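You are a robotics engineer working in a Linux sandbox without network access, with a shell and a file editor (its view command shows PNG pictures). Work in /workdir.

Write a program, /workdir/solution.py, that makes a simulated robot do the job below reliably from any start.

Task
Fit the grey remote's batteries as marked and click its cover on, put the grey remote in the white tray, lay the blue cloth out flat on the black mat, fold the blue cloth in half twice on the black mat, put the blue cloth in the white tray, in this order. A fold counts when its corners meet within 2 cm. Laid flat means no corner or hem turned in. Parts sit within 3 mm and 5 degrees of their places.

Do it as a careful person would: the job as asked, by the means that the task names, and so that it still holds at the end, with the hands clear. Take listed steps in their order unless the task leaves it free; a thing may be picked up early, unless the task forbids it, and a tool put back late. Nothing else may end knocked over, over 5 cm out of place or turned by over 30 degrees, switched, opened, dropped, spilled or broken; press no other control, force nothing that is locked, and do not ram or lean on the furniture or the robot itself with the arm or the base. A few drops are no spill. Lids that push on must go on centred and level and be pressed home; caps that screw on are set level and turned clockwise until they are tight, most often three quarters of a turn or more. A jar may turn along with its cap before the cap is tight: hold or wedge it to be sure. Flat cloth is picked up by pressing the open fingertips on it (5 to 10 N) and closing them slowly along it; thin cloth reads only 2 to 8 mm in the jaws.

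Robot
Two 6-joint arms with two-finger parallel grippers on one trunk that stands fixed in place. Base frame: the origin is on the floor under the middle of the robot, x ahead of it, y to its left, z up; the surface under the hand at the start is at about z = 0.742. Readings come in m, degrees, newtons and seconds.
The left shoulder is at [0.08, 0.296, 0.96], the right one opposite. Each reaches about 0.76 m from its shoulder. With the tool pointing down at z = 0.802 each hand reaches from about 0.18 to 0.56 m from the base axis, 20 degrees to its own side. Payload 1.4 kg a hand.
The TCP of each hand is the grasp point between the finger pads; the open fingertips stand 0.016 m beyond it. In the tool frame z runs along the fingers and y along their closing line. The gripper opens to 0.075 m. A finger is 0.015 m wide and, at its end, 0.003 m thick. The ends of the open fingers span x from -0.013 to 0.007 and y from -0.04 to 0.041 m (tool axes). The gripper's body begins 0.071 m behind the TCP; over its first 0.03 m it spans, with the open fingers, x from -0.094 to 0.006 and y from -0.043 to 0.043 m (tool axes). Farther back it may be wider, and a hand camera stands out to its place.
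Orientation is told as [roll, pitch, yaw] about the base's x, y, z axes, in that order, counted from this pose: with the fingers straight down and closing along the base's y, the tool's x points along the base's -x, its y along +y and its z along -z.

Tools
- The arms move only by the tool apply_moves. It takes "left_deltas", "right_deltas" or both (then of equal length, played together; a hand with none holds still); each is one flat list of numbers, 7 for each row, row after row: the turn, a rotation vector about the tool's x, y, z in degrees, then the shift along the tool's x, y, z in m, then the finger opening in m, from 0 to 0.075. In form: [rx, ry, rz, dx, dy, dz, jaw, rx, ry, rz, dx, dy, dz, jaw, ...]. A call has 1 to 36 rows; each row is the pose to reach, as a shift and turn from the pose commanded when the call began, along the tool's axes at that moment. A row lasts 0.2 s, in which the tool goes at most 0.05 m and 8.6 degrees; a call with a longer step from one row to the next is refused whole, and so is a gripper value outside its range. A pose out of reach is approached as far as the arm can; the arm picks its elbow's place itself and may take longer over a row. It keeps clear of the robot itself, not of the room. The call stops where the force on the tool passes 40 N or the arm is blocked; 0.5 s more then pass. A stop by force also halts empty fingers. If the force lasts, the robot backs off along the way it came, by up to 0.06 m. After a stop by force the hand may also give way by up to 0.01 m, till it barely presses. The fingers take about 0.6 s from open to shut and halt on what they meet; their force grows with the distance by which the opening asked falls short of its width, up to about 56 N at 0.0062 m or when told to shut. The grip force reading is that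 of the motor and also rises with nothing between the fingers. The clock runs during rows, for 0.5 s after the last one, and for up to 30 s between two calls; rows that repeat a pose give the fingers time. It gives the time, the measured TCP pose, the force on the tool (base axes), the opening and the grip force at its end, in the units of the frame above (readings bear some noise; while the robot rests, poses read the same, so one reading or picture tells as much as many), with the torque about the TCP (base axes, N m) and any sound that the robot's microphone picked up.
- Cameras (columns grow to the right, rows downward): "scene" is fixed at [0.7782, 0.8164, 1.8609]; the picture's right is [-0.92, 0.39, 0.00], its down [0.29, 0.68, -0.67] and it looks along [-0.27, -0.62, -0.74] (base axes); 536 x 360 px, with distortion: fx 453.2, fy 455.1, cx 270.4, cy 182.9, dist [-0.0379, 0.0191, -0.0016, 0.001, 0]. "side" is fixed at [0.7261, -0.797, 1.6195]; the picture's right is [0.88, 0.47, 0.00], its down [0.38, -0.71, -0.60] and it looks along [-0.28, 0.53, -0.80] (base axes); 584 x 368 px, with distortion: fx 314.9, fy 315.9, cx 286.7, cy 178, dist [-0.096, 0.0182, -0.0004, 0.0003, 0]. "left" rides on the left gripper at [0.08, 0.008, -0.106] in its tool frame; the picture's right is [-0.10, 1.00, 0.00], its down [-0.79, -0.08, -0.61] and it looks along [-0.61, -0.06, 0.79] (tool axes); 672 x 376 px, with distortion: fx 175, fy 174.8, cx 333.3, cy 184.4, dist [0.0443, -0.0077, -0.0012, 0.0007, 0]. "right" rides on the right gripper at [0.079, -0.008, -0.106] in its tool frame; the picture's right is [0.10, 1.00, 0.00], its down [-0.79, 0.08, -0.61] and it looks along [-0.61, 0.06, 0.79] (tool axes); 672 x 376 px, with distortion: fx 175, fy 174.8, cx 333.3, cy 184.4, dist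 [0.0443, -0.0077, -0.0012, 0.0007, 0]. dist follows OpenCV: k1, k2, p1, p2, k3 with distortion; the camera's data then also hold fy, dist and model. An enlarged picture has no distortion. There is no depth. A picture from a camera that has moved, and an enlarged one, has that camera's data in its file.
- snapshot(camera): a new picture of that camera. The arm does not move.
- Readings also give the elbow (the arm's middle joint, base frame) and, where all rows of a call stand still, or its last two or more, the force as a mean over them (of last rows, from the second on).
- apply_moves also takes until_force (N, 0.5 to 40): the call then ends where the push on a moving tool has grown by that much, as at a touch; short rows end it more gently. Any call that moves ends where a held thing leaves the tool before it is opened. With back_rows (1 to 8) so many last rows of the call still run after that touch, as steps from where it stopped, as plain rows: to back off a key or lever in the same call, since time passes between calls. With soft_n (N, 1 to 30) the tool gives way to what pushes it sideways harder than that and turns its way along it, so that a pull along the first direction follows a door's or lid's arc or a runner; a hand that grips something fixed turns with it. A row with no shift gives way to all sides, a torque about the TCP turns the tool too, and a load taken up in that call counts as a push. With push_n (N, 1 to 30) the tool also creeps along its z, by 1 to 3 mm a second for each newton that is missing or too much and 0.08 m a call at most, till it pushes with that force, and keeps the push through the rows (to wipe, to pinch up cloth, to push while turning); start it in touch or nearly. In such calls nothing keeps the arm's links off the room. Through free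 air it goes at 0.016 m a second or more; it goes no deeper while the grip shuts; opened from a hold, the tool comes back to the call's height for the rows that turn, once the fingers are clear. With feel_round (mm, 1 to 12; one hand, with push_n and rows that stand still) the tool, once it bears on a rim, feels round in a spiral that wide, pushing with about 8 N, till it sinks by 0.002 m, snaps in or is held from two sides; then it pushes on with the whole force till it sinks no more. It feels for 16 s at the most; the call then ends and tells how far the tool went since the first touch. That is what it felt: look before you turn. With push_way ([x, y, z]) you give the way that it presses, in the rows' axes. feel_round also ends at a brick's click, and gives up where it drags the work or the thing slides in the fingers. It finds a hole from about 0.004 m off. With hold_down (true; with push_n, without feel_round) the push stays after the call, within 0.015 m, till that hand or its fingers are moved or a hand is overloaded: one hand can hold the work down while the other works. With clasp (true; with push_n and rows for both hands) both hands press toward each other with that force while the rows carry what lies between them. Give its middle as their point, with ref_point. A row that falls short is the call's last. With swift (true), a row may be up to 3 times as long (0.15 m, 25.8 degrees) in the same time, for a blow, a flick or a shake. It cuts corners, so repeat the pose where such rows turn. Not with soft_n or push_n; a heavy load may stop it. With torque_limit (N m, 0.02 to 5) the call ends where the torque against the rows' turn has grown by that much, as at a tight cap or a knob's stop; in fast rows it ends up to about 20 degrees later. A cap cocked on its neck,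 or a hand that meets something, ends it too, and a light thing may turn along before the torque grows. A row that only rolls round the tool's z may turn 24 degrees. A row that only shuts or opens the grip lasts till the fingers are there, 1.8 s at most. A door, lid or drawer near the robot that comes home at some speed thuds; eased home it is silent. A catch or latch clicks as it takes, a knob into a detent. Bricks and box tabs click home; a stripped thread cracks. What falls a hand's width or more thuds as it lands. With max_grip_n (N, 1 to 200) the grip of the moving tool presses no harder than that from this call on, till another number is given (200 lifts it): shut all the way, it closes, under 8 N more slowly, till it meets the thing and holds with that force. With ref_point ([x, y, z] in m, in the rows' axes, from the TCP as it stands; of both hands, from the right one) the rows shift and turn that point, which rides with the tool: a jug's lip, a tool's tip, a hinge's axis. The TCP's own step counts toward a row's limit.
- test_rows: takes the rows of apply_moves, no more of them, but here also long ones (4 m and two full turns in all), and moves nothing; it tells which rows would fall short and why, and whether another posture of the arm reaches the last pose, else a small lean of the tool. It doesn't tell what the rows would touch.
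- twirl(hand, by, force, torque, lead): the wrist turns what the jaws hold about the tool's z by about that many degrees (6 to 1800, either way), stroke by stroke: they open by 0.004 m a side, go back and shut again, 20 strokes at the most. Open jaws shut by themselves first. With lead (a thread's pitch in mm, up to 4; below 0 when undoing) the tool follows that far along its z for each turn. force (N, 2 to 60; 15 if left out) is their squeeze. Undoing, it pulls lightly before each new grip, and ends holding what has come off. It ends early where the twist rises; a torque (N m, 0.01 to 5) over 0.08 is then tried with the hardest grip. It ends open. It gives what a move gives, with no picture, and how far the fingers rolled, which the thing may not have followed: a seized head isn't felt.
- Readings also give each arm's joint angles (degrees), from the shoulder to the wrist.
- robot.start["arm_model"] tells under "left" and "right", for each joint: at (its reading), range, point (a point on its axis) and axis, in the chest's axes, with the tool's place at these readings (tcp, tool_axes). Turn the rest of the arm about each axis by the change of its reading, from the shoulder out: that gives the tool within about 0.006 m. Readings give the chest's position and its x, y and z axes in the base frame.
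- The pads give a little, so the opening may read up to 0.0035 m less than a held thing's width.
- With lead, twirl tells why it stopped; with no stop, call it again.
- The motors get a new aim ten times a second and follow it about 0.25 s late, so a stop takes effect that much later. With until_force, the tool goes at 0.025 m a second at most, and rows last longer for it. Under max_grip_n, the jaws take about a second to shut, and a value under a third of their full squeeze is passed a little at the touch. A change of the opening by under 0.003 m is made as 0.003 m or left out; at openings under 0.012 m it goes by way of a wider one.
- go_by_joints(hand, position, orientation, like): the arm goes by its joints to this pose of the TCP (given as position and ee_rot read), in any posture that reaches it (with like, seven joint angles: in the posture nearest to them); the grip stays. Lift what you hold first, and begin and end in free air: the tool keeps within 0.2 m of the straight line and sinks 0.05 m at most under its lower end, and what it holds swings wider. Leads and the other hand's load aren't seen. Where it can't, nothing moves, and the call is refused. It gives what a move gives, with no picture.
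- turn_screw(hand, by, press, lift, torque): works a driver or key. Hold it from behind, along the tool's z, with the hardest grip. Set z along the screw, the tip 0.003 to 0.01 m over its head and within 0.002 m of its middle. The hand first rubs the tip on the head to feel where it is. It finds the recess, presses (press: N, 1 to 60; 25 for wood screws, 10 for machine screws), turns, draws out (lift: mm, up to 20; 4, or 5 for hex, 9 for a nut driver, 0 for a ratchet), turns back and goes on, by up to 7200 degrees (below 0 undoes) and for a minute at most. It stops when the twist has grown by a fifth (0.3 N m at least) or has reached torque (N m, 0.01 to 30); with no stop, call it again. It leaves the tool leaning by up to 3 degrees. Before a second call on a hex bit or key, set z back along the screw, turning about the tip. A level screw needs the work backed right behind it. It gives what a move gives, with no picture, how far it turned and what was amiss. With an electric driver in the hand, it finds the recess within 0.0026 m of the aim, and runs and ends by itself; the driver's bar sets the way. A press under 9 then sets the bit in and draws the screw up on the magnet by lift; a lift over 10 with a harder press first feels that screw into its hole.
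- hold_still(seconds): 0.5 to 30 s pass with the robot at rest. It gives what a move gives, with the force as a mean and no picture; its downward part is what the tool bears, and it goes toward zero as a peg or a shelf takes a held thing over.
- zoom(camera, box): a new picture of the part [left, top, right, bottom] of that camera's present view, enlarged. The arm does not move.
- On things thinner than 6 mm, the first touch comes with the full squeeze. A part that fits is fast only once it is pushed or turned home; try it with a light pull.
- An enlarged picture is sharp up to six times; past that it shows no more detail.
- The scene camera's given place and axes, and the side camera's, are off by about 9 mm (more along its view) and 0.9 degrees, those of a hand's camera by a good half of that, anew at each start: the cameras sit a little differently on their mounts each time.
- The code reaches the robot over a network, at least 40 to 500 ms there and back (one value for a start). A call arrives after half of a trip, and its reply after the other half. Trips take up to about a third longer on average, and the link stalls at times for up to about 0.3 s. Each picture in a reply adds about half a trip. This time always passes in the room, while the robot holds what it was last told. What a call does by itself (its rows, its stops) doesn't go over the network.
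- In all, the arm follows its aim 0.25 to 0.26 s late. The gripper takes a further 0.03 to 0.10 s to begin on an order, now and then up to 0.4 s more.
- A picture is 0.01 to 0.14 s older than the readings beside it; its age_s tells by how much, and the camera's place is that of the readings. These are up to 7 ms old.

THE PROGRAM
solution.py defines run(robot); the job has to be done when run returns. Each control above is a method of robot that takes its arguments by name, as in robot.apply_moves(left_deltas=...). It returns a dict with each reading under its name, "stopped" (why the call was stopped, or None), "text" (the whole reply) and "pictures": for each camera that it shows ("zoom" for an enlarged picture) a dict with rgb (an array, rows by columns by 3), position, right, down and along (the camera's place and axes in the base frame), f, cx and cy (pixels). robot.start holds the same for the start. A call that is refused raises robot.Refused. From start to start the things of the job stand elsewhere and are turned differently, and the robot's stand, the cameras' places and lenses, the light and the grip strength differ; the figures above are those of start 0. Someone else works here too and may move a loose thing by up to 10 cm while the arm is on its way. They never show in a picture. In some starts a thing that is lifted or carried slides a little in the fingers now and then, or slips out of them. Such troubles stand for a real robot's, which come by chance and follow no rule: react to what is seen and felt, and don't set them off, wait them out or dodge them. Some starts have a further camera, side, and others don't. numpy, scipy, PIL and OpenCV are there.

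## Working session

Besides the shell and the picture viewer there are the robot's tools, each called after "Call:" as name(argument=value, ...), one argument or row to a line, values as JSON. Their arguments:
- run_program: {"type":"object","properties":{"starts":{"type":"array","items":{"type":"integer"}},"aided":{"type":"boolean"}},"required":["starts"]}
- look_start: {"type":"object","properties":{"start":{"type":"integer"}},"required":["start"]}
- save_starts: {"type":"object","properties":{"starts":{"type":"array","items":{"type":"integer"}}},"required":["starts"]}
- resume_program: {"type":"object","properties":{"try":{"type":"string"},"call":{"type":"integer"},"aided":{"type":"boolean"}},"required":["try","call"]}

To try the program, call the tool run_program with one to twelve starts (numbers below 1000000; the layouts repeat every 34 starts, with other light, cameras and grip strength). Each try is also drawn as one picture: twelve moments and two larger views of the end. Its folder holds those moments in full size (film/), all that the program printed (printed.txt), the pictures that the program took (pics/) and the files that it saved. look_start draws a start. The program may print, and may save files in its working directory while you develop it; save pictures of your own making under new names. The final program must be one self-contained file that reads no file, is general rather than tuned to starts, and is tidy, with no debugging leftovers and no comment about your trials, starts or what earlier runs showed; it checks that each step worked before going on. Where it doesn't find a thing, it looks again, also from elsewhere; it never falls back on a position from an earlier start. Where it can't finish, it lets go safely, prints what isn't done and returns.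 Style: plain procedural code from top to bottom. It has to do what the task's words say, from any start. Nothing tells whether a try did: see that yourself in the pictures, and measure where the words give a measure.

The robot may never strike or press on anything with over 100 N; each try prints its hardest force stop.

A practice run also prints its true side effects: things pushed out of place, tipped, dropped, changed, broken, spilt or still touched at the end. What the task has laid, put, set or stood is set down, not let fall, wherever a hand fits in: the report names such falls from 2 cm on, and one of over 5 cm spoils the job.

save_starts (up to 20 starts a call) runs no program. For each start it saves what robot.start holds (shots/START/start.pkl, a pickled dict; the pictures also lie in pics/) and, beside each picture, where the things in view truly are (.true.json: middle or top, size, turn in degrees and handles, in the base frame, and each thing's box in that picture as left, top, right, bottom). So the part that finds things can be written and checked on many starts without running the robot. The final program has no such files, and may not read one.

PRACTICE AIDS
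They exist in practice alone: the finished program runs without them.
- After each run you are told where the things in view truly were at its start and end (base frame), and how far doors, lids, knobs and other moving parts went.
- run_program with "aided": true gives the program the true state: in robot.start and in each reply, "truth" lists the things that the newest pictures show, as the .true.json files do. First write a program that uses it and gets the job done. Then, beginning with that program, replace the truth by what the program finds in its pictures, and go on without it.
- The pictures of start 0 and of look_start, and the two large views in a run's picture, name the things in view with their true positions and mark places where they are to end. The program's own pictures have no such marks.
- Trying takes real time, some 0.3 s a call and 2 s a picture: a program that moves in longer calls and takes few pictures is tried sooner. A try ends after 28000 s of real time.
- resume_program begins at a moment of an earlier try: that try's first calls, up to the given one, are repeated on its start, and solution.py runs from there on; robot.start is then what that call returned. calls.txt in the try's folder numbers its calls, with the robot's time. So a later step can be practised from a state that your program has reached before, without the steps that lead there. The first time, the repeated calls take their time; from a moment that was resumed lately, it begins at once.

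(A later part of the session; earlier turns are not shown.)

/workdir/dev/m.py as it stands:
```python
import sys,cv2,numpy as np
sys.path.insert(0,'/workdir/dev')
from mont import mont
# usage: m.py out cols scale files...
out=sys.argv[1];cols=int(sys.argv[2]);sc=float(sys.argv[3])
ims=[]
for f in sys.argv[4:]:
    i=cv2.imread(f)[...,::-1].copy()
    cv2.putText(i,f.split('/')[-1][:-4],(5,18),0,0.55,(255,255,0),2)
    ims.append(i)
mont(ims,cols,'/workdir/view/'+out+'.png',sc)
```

View /workdir/view/a.png

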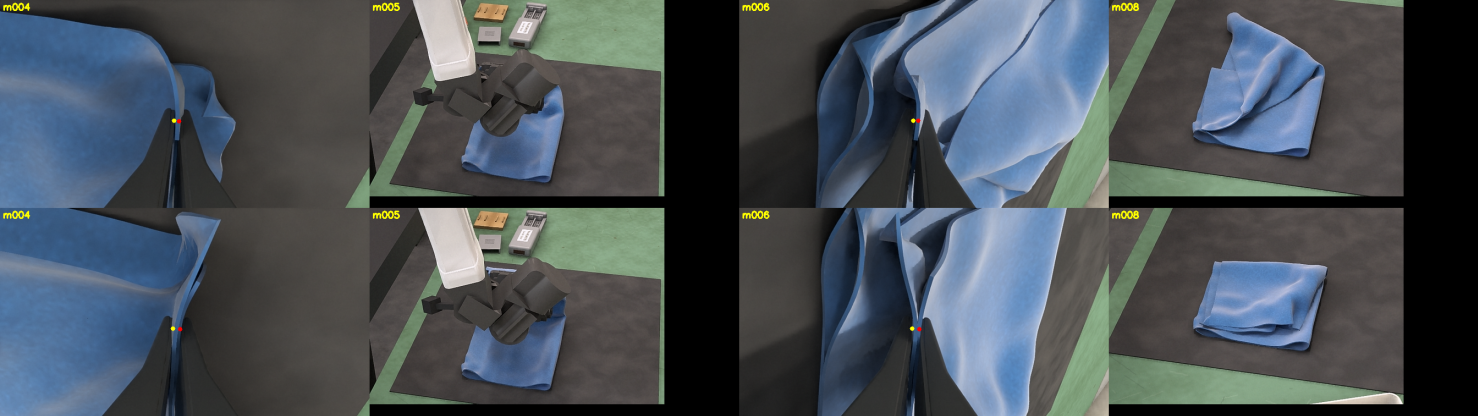

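```bash
cd /workdir; ls; wc -l src/*.py dev/*.py; cat dev/b.sh; cat dev/l.sh; cat dev/v.sh
```

```text
__pycache__
dev
pics
runs
shots
solution.py
src
start0
view
   245 src/10_arm.py
   228 src/20_motion.py
   307 src/30_camera.py
   235 src/40_parts.py
   492 src/50_remote.py
   123 src/60_see.py
   187 src/70_hold.py
    84 src/80_cloth.py
   229 dev/c0.py
    16 dev/c1.py
    43 dev/cal1.py
    47 dev/cal2.py
    16 dev/cal3.py
   102 dev/dbg.py
    13 dev/e1.py
     9 dev/e10.py
    19 dev/e2.py
    18 dev/e3.py
    29 dev/e4.py
    19 dev/e5.py
    17 dev/e6.py
     8 dev/e7.py
    36 dev/e8.py
    13 dev/e9.py
     3 dev/fv.py
    18 dev/kin.py
   112 dev/lib0.py
    11 dev/m.py
    18 dev/mont.py
     7 dev/off.py
    13 dev/summ.py
    19 dev/t.py
    20 dev/t2.py
  2756 total
#!/bin/bash
cd /workdir; cat "$@" > solution.py; python3 -m py_compile solution.py
#!/bin/bash
# l.sh [regex of lines to keep] : filtered logs of last run
cd /workdir; date; N=$(ls -d runs/*|tail -1|cut -c1-8); for R in $(ls -d $N*); do echo "== $R"; grep -E "${1:-.}" $R/log.txt | grep -v -E '^ *(File|try: f)|~~|\^\^' | sed -E 's/^\[ *([0-9]+)\|[ 0-9]+\]/\1/; s/np.float(32|64)//g; s/ +/ /g; s/\.0\b//g' | cut -c1-${W:-150} | tail -${T:-80}; done
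#!/bin/bash
# v.sh glob cols scale : log + montage of last run(s)
cd /workdir; date; N=$(ls -d runs/*|tail -1|cut -c1-8); for R in $(ls -d $N*); do echo $R; cat $R/log.txt | cut -c1-${W:-220} | tail -${T:-60}; done
if [ -n "$1" ]; then python3 dev/m.py a ${2:-3} ${3:-0.8} $(ls $N*/$1.png | grep -v film.png); fi
```

```bash
cd /workdir; cat src/10_arm.py src/20_motion.py
```

```text
"""Fit the remote's batteries and cover, then spread, fold and stow the cloth.

Poses are 4 x 4 matrices in the base frame, lengths are metres and angles degrees.
"""
from types import SimpleNamespace

import cv2
import numpy as np
from scipy.ndimage import map_coordinates
from scipy.optimize import least_squares
from scipy.spatial.transform import Rotation

HANDS = ("left", "right")
SIDE = {"left": 1, "right": -1}
OTHER = {"left": "right", "right": "left"}
X, Y, Z = np.eye(3)

MAT_Z = 0.742
TABLE_Z = 0.740
MAT_SIZE = 0.42
TIP = 0.016  # the fingertips stand this far beyond the TCP
OPEN = 0.075

S = SimpleNamespace()  # what is known about the robot and the room during one run


class Failed(Exception):
    """A step cannot be done as planned."""


# ---------------------------------------------------------------- geometry

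def unit(v):
    return np.asarray(v, float) / (np.linalg.norm(v, axis=-1, keepdims=True) + 1e-12)


def wrap(angle, period=360):
    return (angle + period / 2) % period - period / 2


def heading(v):
    return np.degrees(np.arctan2(v[1], v[0]))


def way(angle):
    return np.array([np.cos(np.radians(angle)), np.sin(np.radians(angle)), 0.0])


def at_height(point, z):
    return np.array([point[0], point[1], z])


def shift(*offset):
    pose = np.eye(4)
    pose[:3, 3] = np.ravel(offset)
    return pose


def turn(axis, angle):
    """Rotation about the x (0), y (1) or z (2) axis."""
    c, s = np.cos(np.radians(angle)), np.sin(np.radians(angle))
    i, j = (axis + 1) % 3, (axis + 2) % 3
    pose = np.eye(4)
    pose[i, i], pose[i, j], pose[j, i], pose[j, j] = c, -s, s, c
    return pose


def twist(vector):
    pose = np.eye(4)
    pose[:3, :3] = cv2.Rodrigues(np.radians(np.asarray(vector, float)))[0]
    return pose


def twist_of(pose):
    return Rotation.from_matrix(pose[:3, :3]).as_rotvec(degrees=True)


def nudge(step):
    """Pose from three shifts in mm and a rotation vector in degrees."""
    return shift(np.asarray(step[:3]) / 1000) @ twist(step[3:6])


def inv(pose):
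    return np.linalg.inv(pose)


def carry(pose, points):
    return np.asarray(points) @ pose[:3, :3].T + pose[:3, 3]


def place(pose):
    return pose[:3, 3].copy()


def yaw_of(pose):
    return heading(pose[:3, 0])


def moved_to(pose, point):
    return shift(point - place(pose)) @ pose


def between(a, b, part):
    turned = a @ twist(twist_of(inv(a) @ b) * part)
    return moved_to(turned, place(a) + (place(b) - place(a)) * part)


def tool(point, yaw=0.0, lean=0.0, towards=None):
    """Tool pose with the fingers down, their tips swung by `lean` in the direction `towards`."""
    axis = np.cross(way(yaw if towards is None else towards), Z)
    return shift(point) @ twist(axis * lean) @ turn(2, yaw) @ turn(1, 180)


def by_tips(pose):
    """The TCP pose that puts the fingertips where `pose` is."""
    return pose @ shift(0, 0, -TIP)


# ---------------------------------------------------------------- kinematics

SHOULDER = {hand: np.array([0.06, 0.3 * SIDE[hand], 0.96]) for hand in HANDS}
UPPER_ARM, FOREARM, WRIST, HAND = 0.264, (-0.06, 0.245), 0.074, np.array([0.044, 0, 0.1663])
PLATFORM = np.array([[-0.1, -0.44, 0.805], [0.165, 0.44, 0.86]])  # the slab that carries the arms
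JOINT_LOW = np.array([-148, -88, 18, -88, 2, -118.0])
JOINT_HIGH = np.array([173, 118, 175, 88, 178, 118.0])
LINK_MASS = (1.2, 0.9, 0.45, 0.4, 0.7)
FLEX = np.array([0, 0.04, 0, 0.33, 0.85, 0.15])  # degrees per N m of load
PLAY = np.array([0.14, 0.03, 0.02, 0.04, 0.07, 0.05])  # backlash between motor and link
STIFFNESS = np.array([80, 80, 80, 10, 10, 10.0])  # N m per radian
FRICTION = np.array([[-0.3, -0.75, -0.9, -0.6, -0.45, -0.5], [0.3, 0.22, 0.45, 0.6, 0.45, 0.5]])  # degrees of lag, down and up
LOAD_FRICTION = np.array([0, 0.11, 0, 0, 0, 0])  # and more per N m of load


def chain(hand, q):
    """Tool pose, and each joint's point and axis, at the joint angles q."""
    side = SIDE[hand]
    a = shift(SHOULDER[hand]) @ turn(2, -side * q[0])
    b = a @ shift(0.02, 0, 0) @ turn(1, q[1])
    c = b @ shift(0, 0, UPPER_ARM) @ turn(1, q[2])
    d = c @ shift(FOREARM[0], 0, FOREARM[1]) @ turn(1, q[3])
    e = d @ shift(0, 0, WRIST) @ turn(0, -side * q[4])
    pose = e @ turn(1, q[5]) @ turn(0, side * 90) @ shift(HAND)
    points = np.array([link[:3, 3] for link in (a, b, c, d, e, e)])
    axes = np.array([-side * Z, b[:3, 1], b[:3, 1], b[:3, 1], -side * d[:3, 0], e[:3, 1]])
    return pose, points, axes


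def forward(hand, q):
    return chain(hand, q)[0]


def inverse(hand, pose):
    """Joint angles for a tool pose, NaN where it is too far away."""
    side = SIDE[hand]
    wrist = carry(pose, -HAND) - SHOULDER[hand]
    azimuth = heading(wrist)
    local = turn(2, -azimuth) @ pose
    pitch = np.arctan2(local[0, 2], local[2, 2]) % (2 * np.pi)
    q5 = np.degrees(np.arccos(np.clip(-side * local[1, 2], -1, 1)))
    x = np.hypot(wrist[0], wrist[1]) - 0.02 - WRIST * np.sin(pitch)
    z = wrist[2] - WRIST * np.cos(pitch)
    lower = np.hypot(*FOREARM)
    cosine = (x * x + z * z - UPPER_ARM ** 2 - lower ** 2) / (2 * UPPER_ARM * lower)
    if abs(cosine) > 1:
        return np.full(6, np.nan)
    bend = np.arccos(cosine)
    q2 = np.degrees(np.arctan2(x, z) - np.arctan2(lower * np.sin(bend), UPPER_ARM + lower * cosine))
    q3 = np.degrees(bend + np.arctan2(-FOREARM[0], FOREARM[1]))
    pitch = np.degrees(pitch)
    rest = (turn(1, pitch) @ turn(0, -side * q5)).T @ local @ turn(0, -side * 90)
    return np.array([-side * azimuth, q2, q3, pitch - q2 - q3, q5, np.degrees(np.arctan2(rest[0, 2], rest[0, 0]))])


def weight_torque(hand, q):
    pose, points, axes = chain(hand, q)
    centres = [(points[1] + points[2]) / 2, (points[2] + points[3]) / 2, (points[3] + points[4]) / 2,
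               points[4] + 0.015 * pose[:3, 2], points[4] + pose[:3, :3] @ [0.005, 0, 0.07]]
    torque = np.zeros(6)
    for link, (centre, mass) in enumerate(zip(centres, LINK_MASS)):
        arm = centre - points[:link + 2]
        torque[:link + 2] += 9.81 * mass * (axes[:link + 2, 1] * arm[:, 0] - axes[:link + 2, 0] * arm[:, 1])
    return torque


def friction(hand, q, rising):
    """By how much each joint's command must lead it, while its angle is rising or falling."""
    more = LOAD_FRICTION * np.abs(weight_torque(hand, q))
    return np.where(rising, FRICTION[1] + more, FRICTION[0] - more)


def footing(hand, errors):
    """How the arm's mount is truly displaced. errors: 6 joint offsets, 6 of the mount, 6 of the camera."""
    return shift(SHOULDER[hand]) @ nudge(errors[6:12]) @ shift(-SHOULDER[hand])


def true_pose(hand, q, errors=None):
    errors = S.errors[hand] if errors is None else errors
    return footing(hand, errors) @ forward(hand, q + errors[:6] + FLEX * weight_torque(hand, q))


def joints_for(hand, pose):
    """The joint readings at which the tool truly stands at `pose`."""
    errors = S.errors[hand]
    q = inverse(hand, inv(footing(hand, errors)) @ pose)
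    return q - errors[:6] - FLEX * weight_torque(hand, q)


def room(hand, pose):
    """Degrees left to the nearest joint limit at a pose; negative if it is out of reach."""
    q = joints_for(hand, pose)
    return -99.0 if np.isnan(q).any() else float(min((q - JOINT_LOW).min(), (JOINT_HIGH - q).min()))


def box_corners(xs, ys, zs):
    return np.array([(x, y, z) for x in xs for y in ys for z in zs], float)


def balls(hand, q):
    """The hand and the links of an arm as balls: rows of centre and radius."""
    pose, points, _ = chain(hand, q)
    body = np.vstack([np.insert(box_corners((-0.078, -0.015), (-0.027, 0.027), (-0.081, -0.125)), 3, 0.021, 1),
                      np.insert(box_corners((-0.052, 0), (-0.024, 0.024), [-0.032]), 3, 0.014, 1),
                      [(0.09, 0, -0.125, 0.02), (0.05, 0, -0.135, 0.014), (-0.044, 0, -0.166, 0.045)]])
    joints = np.vstack([points[0] - 0.08 * Z, points[1:5]])
    links = np.vstack([np.linspace(a, b, count) for a, b, count in zip(joints, joints[1:], (3, 7, 7, 2))])
    return np.column_stack([carry(pose, body[:, :3]), body[:, 3]]), np.insert(links, 3, 0.04, 1)


def apart(a, b):
    return (np.linalg.norm(a[:, None, :3] - b[:, :3], axis=2) - a[:, 3:] - b[:, 3]).min()


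def clearance(hand, pose):
    """How far the hand at a pose stays from the robot's platform, its own arm's foot and the table."""
    q, gaps = joints_for(hand, pose), []
    for body, links in (balls(hand, q), balls(hand, q + S.errors[hand][:6])):
        platform = np.linalg.norm(body[:, :3] - np.clip(body[:, :3], *PLATFORM), axis=1) - body[:, 3]
        gaps += [platform.min(), apart(body, links[:10]), (body[:, 2] - body[:, 3]).min() - MAT_Z]
    return min(gaps)


def reachable(hand, pose, margin=4):
    return room(hand, pose) > margin and clearance(hand, pose) > 0.006


# ---------------------------------------------------------------- motion

def read_pose(hand):
    pose = shift(S.reading[hand + "_position"])
    pose[:3, :3] = Rotation.from_euler("xyz", S.reading[hand + "_ee_rot"], degrees=True).as_matrix()
    return pose @ turn(1, 180)


def note_joints(hand, pose):
    """Keep the motor angles, and the link angles that trail them by the backlash."""
    q = inverse(hand, pose)
    S.motor[hand] = np.delete(S.reading[hand + "_joint angles"], 2) if np.isnan(q).any() or q[2] < 22 else q
    S.link[hand] = np.clip(S.link.get(hand, S.motor[hand]), S.motor[hand] - PLAY, S.motor[hand] + PLAY)


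def listen(reply):
    S.heard += [line for line in reply["text"].lower().splitlines() if line.startswith("heard")]
    return reply


def note(reply):
    S.reading = listen(reply)
    for hand in HANDS:
        note_joints(hand, read_pose(hand))
    return reply


def now(hand):
    return true_pose(hand, S.link[hand])


def aim(hand):
    return true_pose(hand, S.goal[hand])


def gap(hand):
    return S.reading[hand + "_finger_gap"]


def rest(seconds):
    note(S.robot.hold_still(seconds=seconds))


def line(hand, poses, step=0.03):
    """Joint angles along straight lines from the present aim through the poses."""
    path, start = [], aim(hand)
    for pose in poses:
        count = int(np.ceil(max(np.linalg.norm(place(pose) - place(start)) / step,
                                np.linalg.norm(twist_of(inv(start) @ pose)) / 7, 1e-6)))
        path += [between(start, pose, k / count) for k in range(1, count + 1)]
        start = pose
    return track(hand, path)


def track(hand, poses):
    if min(room(hand, pose) for pose in poses) < 1:
        raise Failed(f"the {hand} hand cannot reach {np.round(place(poses[-1]), 3)}")
    return [joints_for(hand, pose) for pose in poses]


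def with_friction(hand, path):
    """Commands that lead each joint by its friction, on the side to which it is going."""
    commands, last = [], S.link[hand]
    lead = np.clip(S.command[hand] - last, friction(hand, last, False), friction(hand, last, True))
    for q in path:
        going = np.abs(q - last) > 0.06
        lead = np.where(going, friction(hand, q, q > last), lead)
        last = np.where(going, q, last)
        commands.append(np.clip(last + lead, JOINT_LOW, JOINT_HIGH - 0.5))
    return commands


def play(commands, jaws=None, **options):
    """Send rows of joint commands, for one hand or both; False if the call was stopped."""
    count = max(len(rows) for rows in commands.values())
    rows = {hand: [] for hand in commands}
    last = {hand: S.command[hand] for hand in commands}
    for k in range(count):
        goal = {hand: path[min(k, len(path) - 1)] for hand, path in commands.items()}
        steps = [inv(forward(hand, last[hand])) @ forward(hand, goal[hand]) for hand in commands]
        parts = int(max(max(np.linalg.norm(place(s)) / 0.045, np.linalg.norm(twist_of(s)) / 8) for s in steps)) + 1
        for hand in commands:
            jaw = (jaws or {}).get(hand, S.jaw[hand])
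            jaw = jaw[min(k, len(jaw) - 1)] if np.ndim(jaw) else jaw
            rows[hand] += [(last[hand] + (goal[hand] - last[hand]) * n / parts, jaw) for n in range(1, parts + 1)]
        last = goal
    for first in range(0, len(rows[hand]), 36):
        deltas = {}
        for hand in commands:
            back = inv(forward(hand, S.command[hand]))
            steps = [(back @ forward(hand, q), jaw) for q, jaw in rows[hand][first:first + 36]]
            deltas[hand + "_deltas"] = [float(v) for step, jaw in steps for v in (*twist_of(step), *place(step), jaw)]
        reply = note(S.robot.apply_moves(**deltas, **options))
        short = bool(reply["stopped"]) or "short" in reply["text"]
        for hand in commands:
            S.command[hand], S.jaw[hand] = rows[hand][first:first + 36][-1]
            if short or "push_n" in options:
                S.command[hand], S.goal[hand] = S.motor[hand].copy(), S.link[hand].copy()
                S.unsure.add(hand)
        if short:
            return False
    return True


def follow(paths, jaws=None, pause=0, **options):
    """Move along joint paths, then stand for `pause` rows."""
    commands = {hand: with_friction(hand, path) for hand, path in paths.items()}
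    for hand, path in paths.items():
        S.goal[hand] = path[-1]
    return play({hand: rows + rows[-1:] * pause for hand, rows in commands.items()}, jaws, **options)


def go(hand, *poses, jaw=None, step=0.03, pause=0, **options):
    return follow({hand: line(hand, poses, step)}, None if jaw is None else {hand: jaw}, pause, **options)


def grip(hand, jaw, pause=0, **options):
    return play({hand: [S.command[hand]] * (1 + pause)}, {hand: jaw}, **options)


def bearing(hand, q, force):
    """The joint commands under which the soft arm, standing at q, presses its fingertips on with `force`."""
    pose, points, axes = chain(hand, q)
    give = np.degrees(np.cross(axes, carry(pose, [0, 0, TIP]) - points) @ force / STIFFNESS)
    return q + give + friction(hand, q, give > 0) * np.minimum(np.abs(give), 1) * [1, 1, 1, 0, 0, 0]


def resync(hand):
    """After a stop or a push the commanded pose is not known; in free air, set it anew."""
    if hand in S.unsure:
        pose = forward(hand, S.command[hand])
        angles = Rotation.from_matrix((pose @ turn(1, 180))[:3, :3]).as_euler("xyz", degrees=True)
        try:
            note(S.robot.go_by_joints(hand=hand, position=place(pose).tolist(), orientation=angles.tolist()))
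            S.unsure.discard(hand)
        except S.robot.Refused:
            pass


def swing(hand, pose):
    """Joint angles from the present aim to a pose, evenly in every joint."""
    start, end = S.goal[hand], track(hand, [pose])[0]
    count = int(max(np.linalg.norm(place(pose) - place(aim(hand))) / 0.04, np.abs(end - start).max() / 7.5)) + 1
    return [start + (end - start) * k / count for k in range(1, count + 1)]


def travel(hand, pose, jaw=None, pause=0):
    """Swing to a pose through free air."""
    resync(hand)
    if not follow({hand: swing(hand, pose)}, None if jaw is None else {hand: jaw}, pause):
        raise Failed(f"the {hand} arm was stopped on its way")


def glide(hand, pose, jaw=None, pause=0, **options):
    """Like travel, but with the tool on a straight line, bent outward where the robot itself is in the way."""
    resync(hand)
    path, start = swing(hand, pose), place(aim(hand))
    for k, q in enumerate(path[:-1]):
        station = moved_to(true_pose(hand, q), start + (place(pose) - start) * (k + 1) / len(path))
        options_here = (shift(out, 0, out / 3) @ station for out in np.arange(0, 0.09, 0.015))
        path[k] = next((joints_for(hand, option) for option in options_here if reachable(hand, option, 1)), q)
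    if not follow({hand: path}, None if jaw is None else {hand: jaw}, pause, **options):
        raise Failed(f"the {hand} hand was stopped on its way")


def fingertips(hand):
    return carry(aim(hand), [0, 0, TIP])


def rise(hand, height, jaw=None):
    """Lift the fingertips to at least this height, giving way toward the shoulder at the end of the reach."""
    start = aim(hand)
    up = max(height - fingertips(hand)[2], 0)
    inward = unit(at_height(SHOULDER[hand] - place(start), 0))
    for back in np.arange(0, 0.12, 0.01):
        pose = shift(up * Z + back * inward) @ start
        if room(hand, pose) > 1.5:
            return go(hand, pose, jaw=jaw, step=0.025) if up else True
    return False


def press(hand, force):
    """Push down with this force where the fingertips now stand; 0 eases the push off."""
    S.goal[hand] = S.link[hand].copy()
    start, end = S.command[hand], bearing(hand, S.link[hand], -force * Z)
    return play({hand: [start + (end - start) * part for part in (0.25, 0.5, 0.75, 1, 1)]})


def settle(hand, pose, within=0.001, tries=6, height=0.0028):
    """Edge the tool to a nearby pose. The heavy joints move in jerks, so the wrist takes out the last millimetres."""
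    for _ in range(tries):
        q, off = S.link[hand], place(pose) - place(now(hand))
        turned = twist_of(pose @ inv(now(hand)))
        if np.hypot(*off[:2]) < within and abs(off[2]) < height and np.linalg.norm(turned) < 1.5:
            return True
        if np.hypot(*off[:2]) > 0.004 or abs(off[2]) > height or np.linalg.norm(turned[:2]) > 1.5:
            step = track(hand, [pose])[0] - q
            step[np.abs(step) < [0.1, 0.25, 0.25, 0.15, 0.15, 0.3]] = 0
        else:
            tcp, points, axes = chain(hand, q)
            effect = np.column_stack([np.cross(axes, place(tcp) - points)[:, :2], axes[:, 2] * 0.03])[3:]
            step = np.r_[0, 0, 0, np.degrees(np.linalg.solve(effect.T, [*off[:2], np.radians(turned[2]) * 0.03]))]
            step[np.abs(step) < [0, 0, 0, 0.08, 0.08, 0.3]] = 0
        sign, lag = np.sign(step), S.command[hand] - q
        lead = sign * np.maximum(sign * lag, 0.7 * np.abs(friction(hand, q, step > 0)))
        S.goal[hand] = q + step
        if not play({hand: [np.where(sign, q + 0.9 * step + lead, S.command[hand])] * 2}):
            return False
    return False


def begin(robot):
    S.__dict__.clear()
    S.robot, S.heard, S.unsure = robot, [], set(HANDS)
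    S.motor, S.link, S.lens, S.mount, S.fixed, S.tint = {}, {}, {}, {}, {}, {}
    S.errors = {hand: ERROR_MEAN.copy() for hand in HANDS}
    note(robot.start)
    S.jaw = {hand: min(gap(hand), OPEN) for hand in HANDS}
    S.goal = {hand: S.link[hand].copy() for hand in HANDS}
    S.command = {hand: S.motor[hand].copy() for hand in HANDS}
    for name, picture in robot.start["pictures"].items():
        S.lens[name], S.tint[name] = lens_of(picture), np.ones(3, np.float32)
        if name in HANDS:
            S.mount[name] = inv(read_pose(name)) @ given_pose(picture)
        else:
            S.fixed[name] = given_pose(picture)
```

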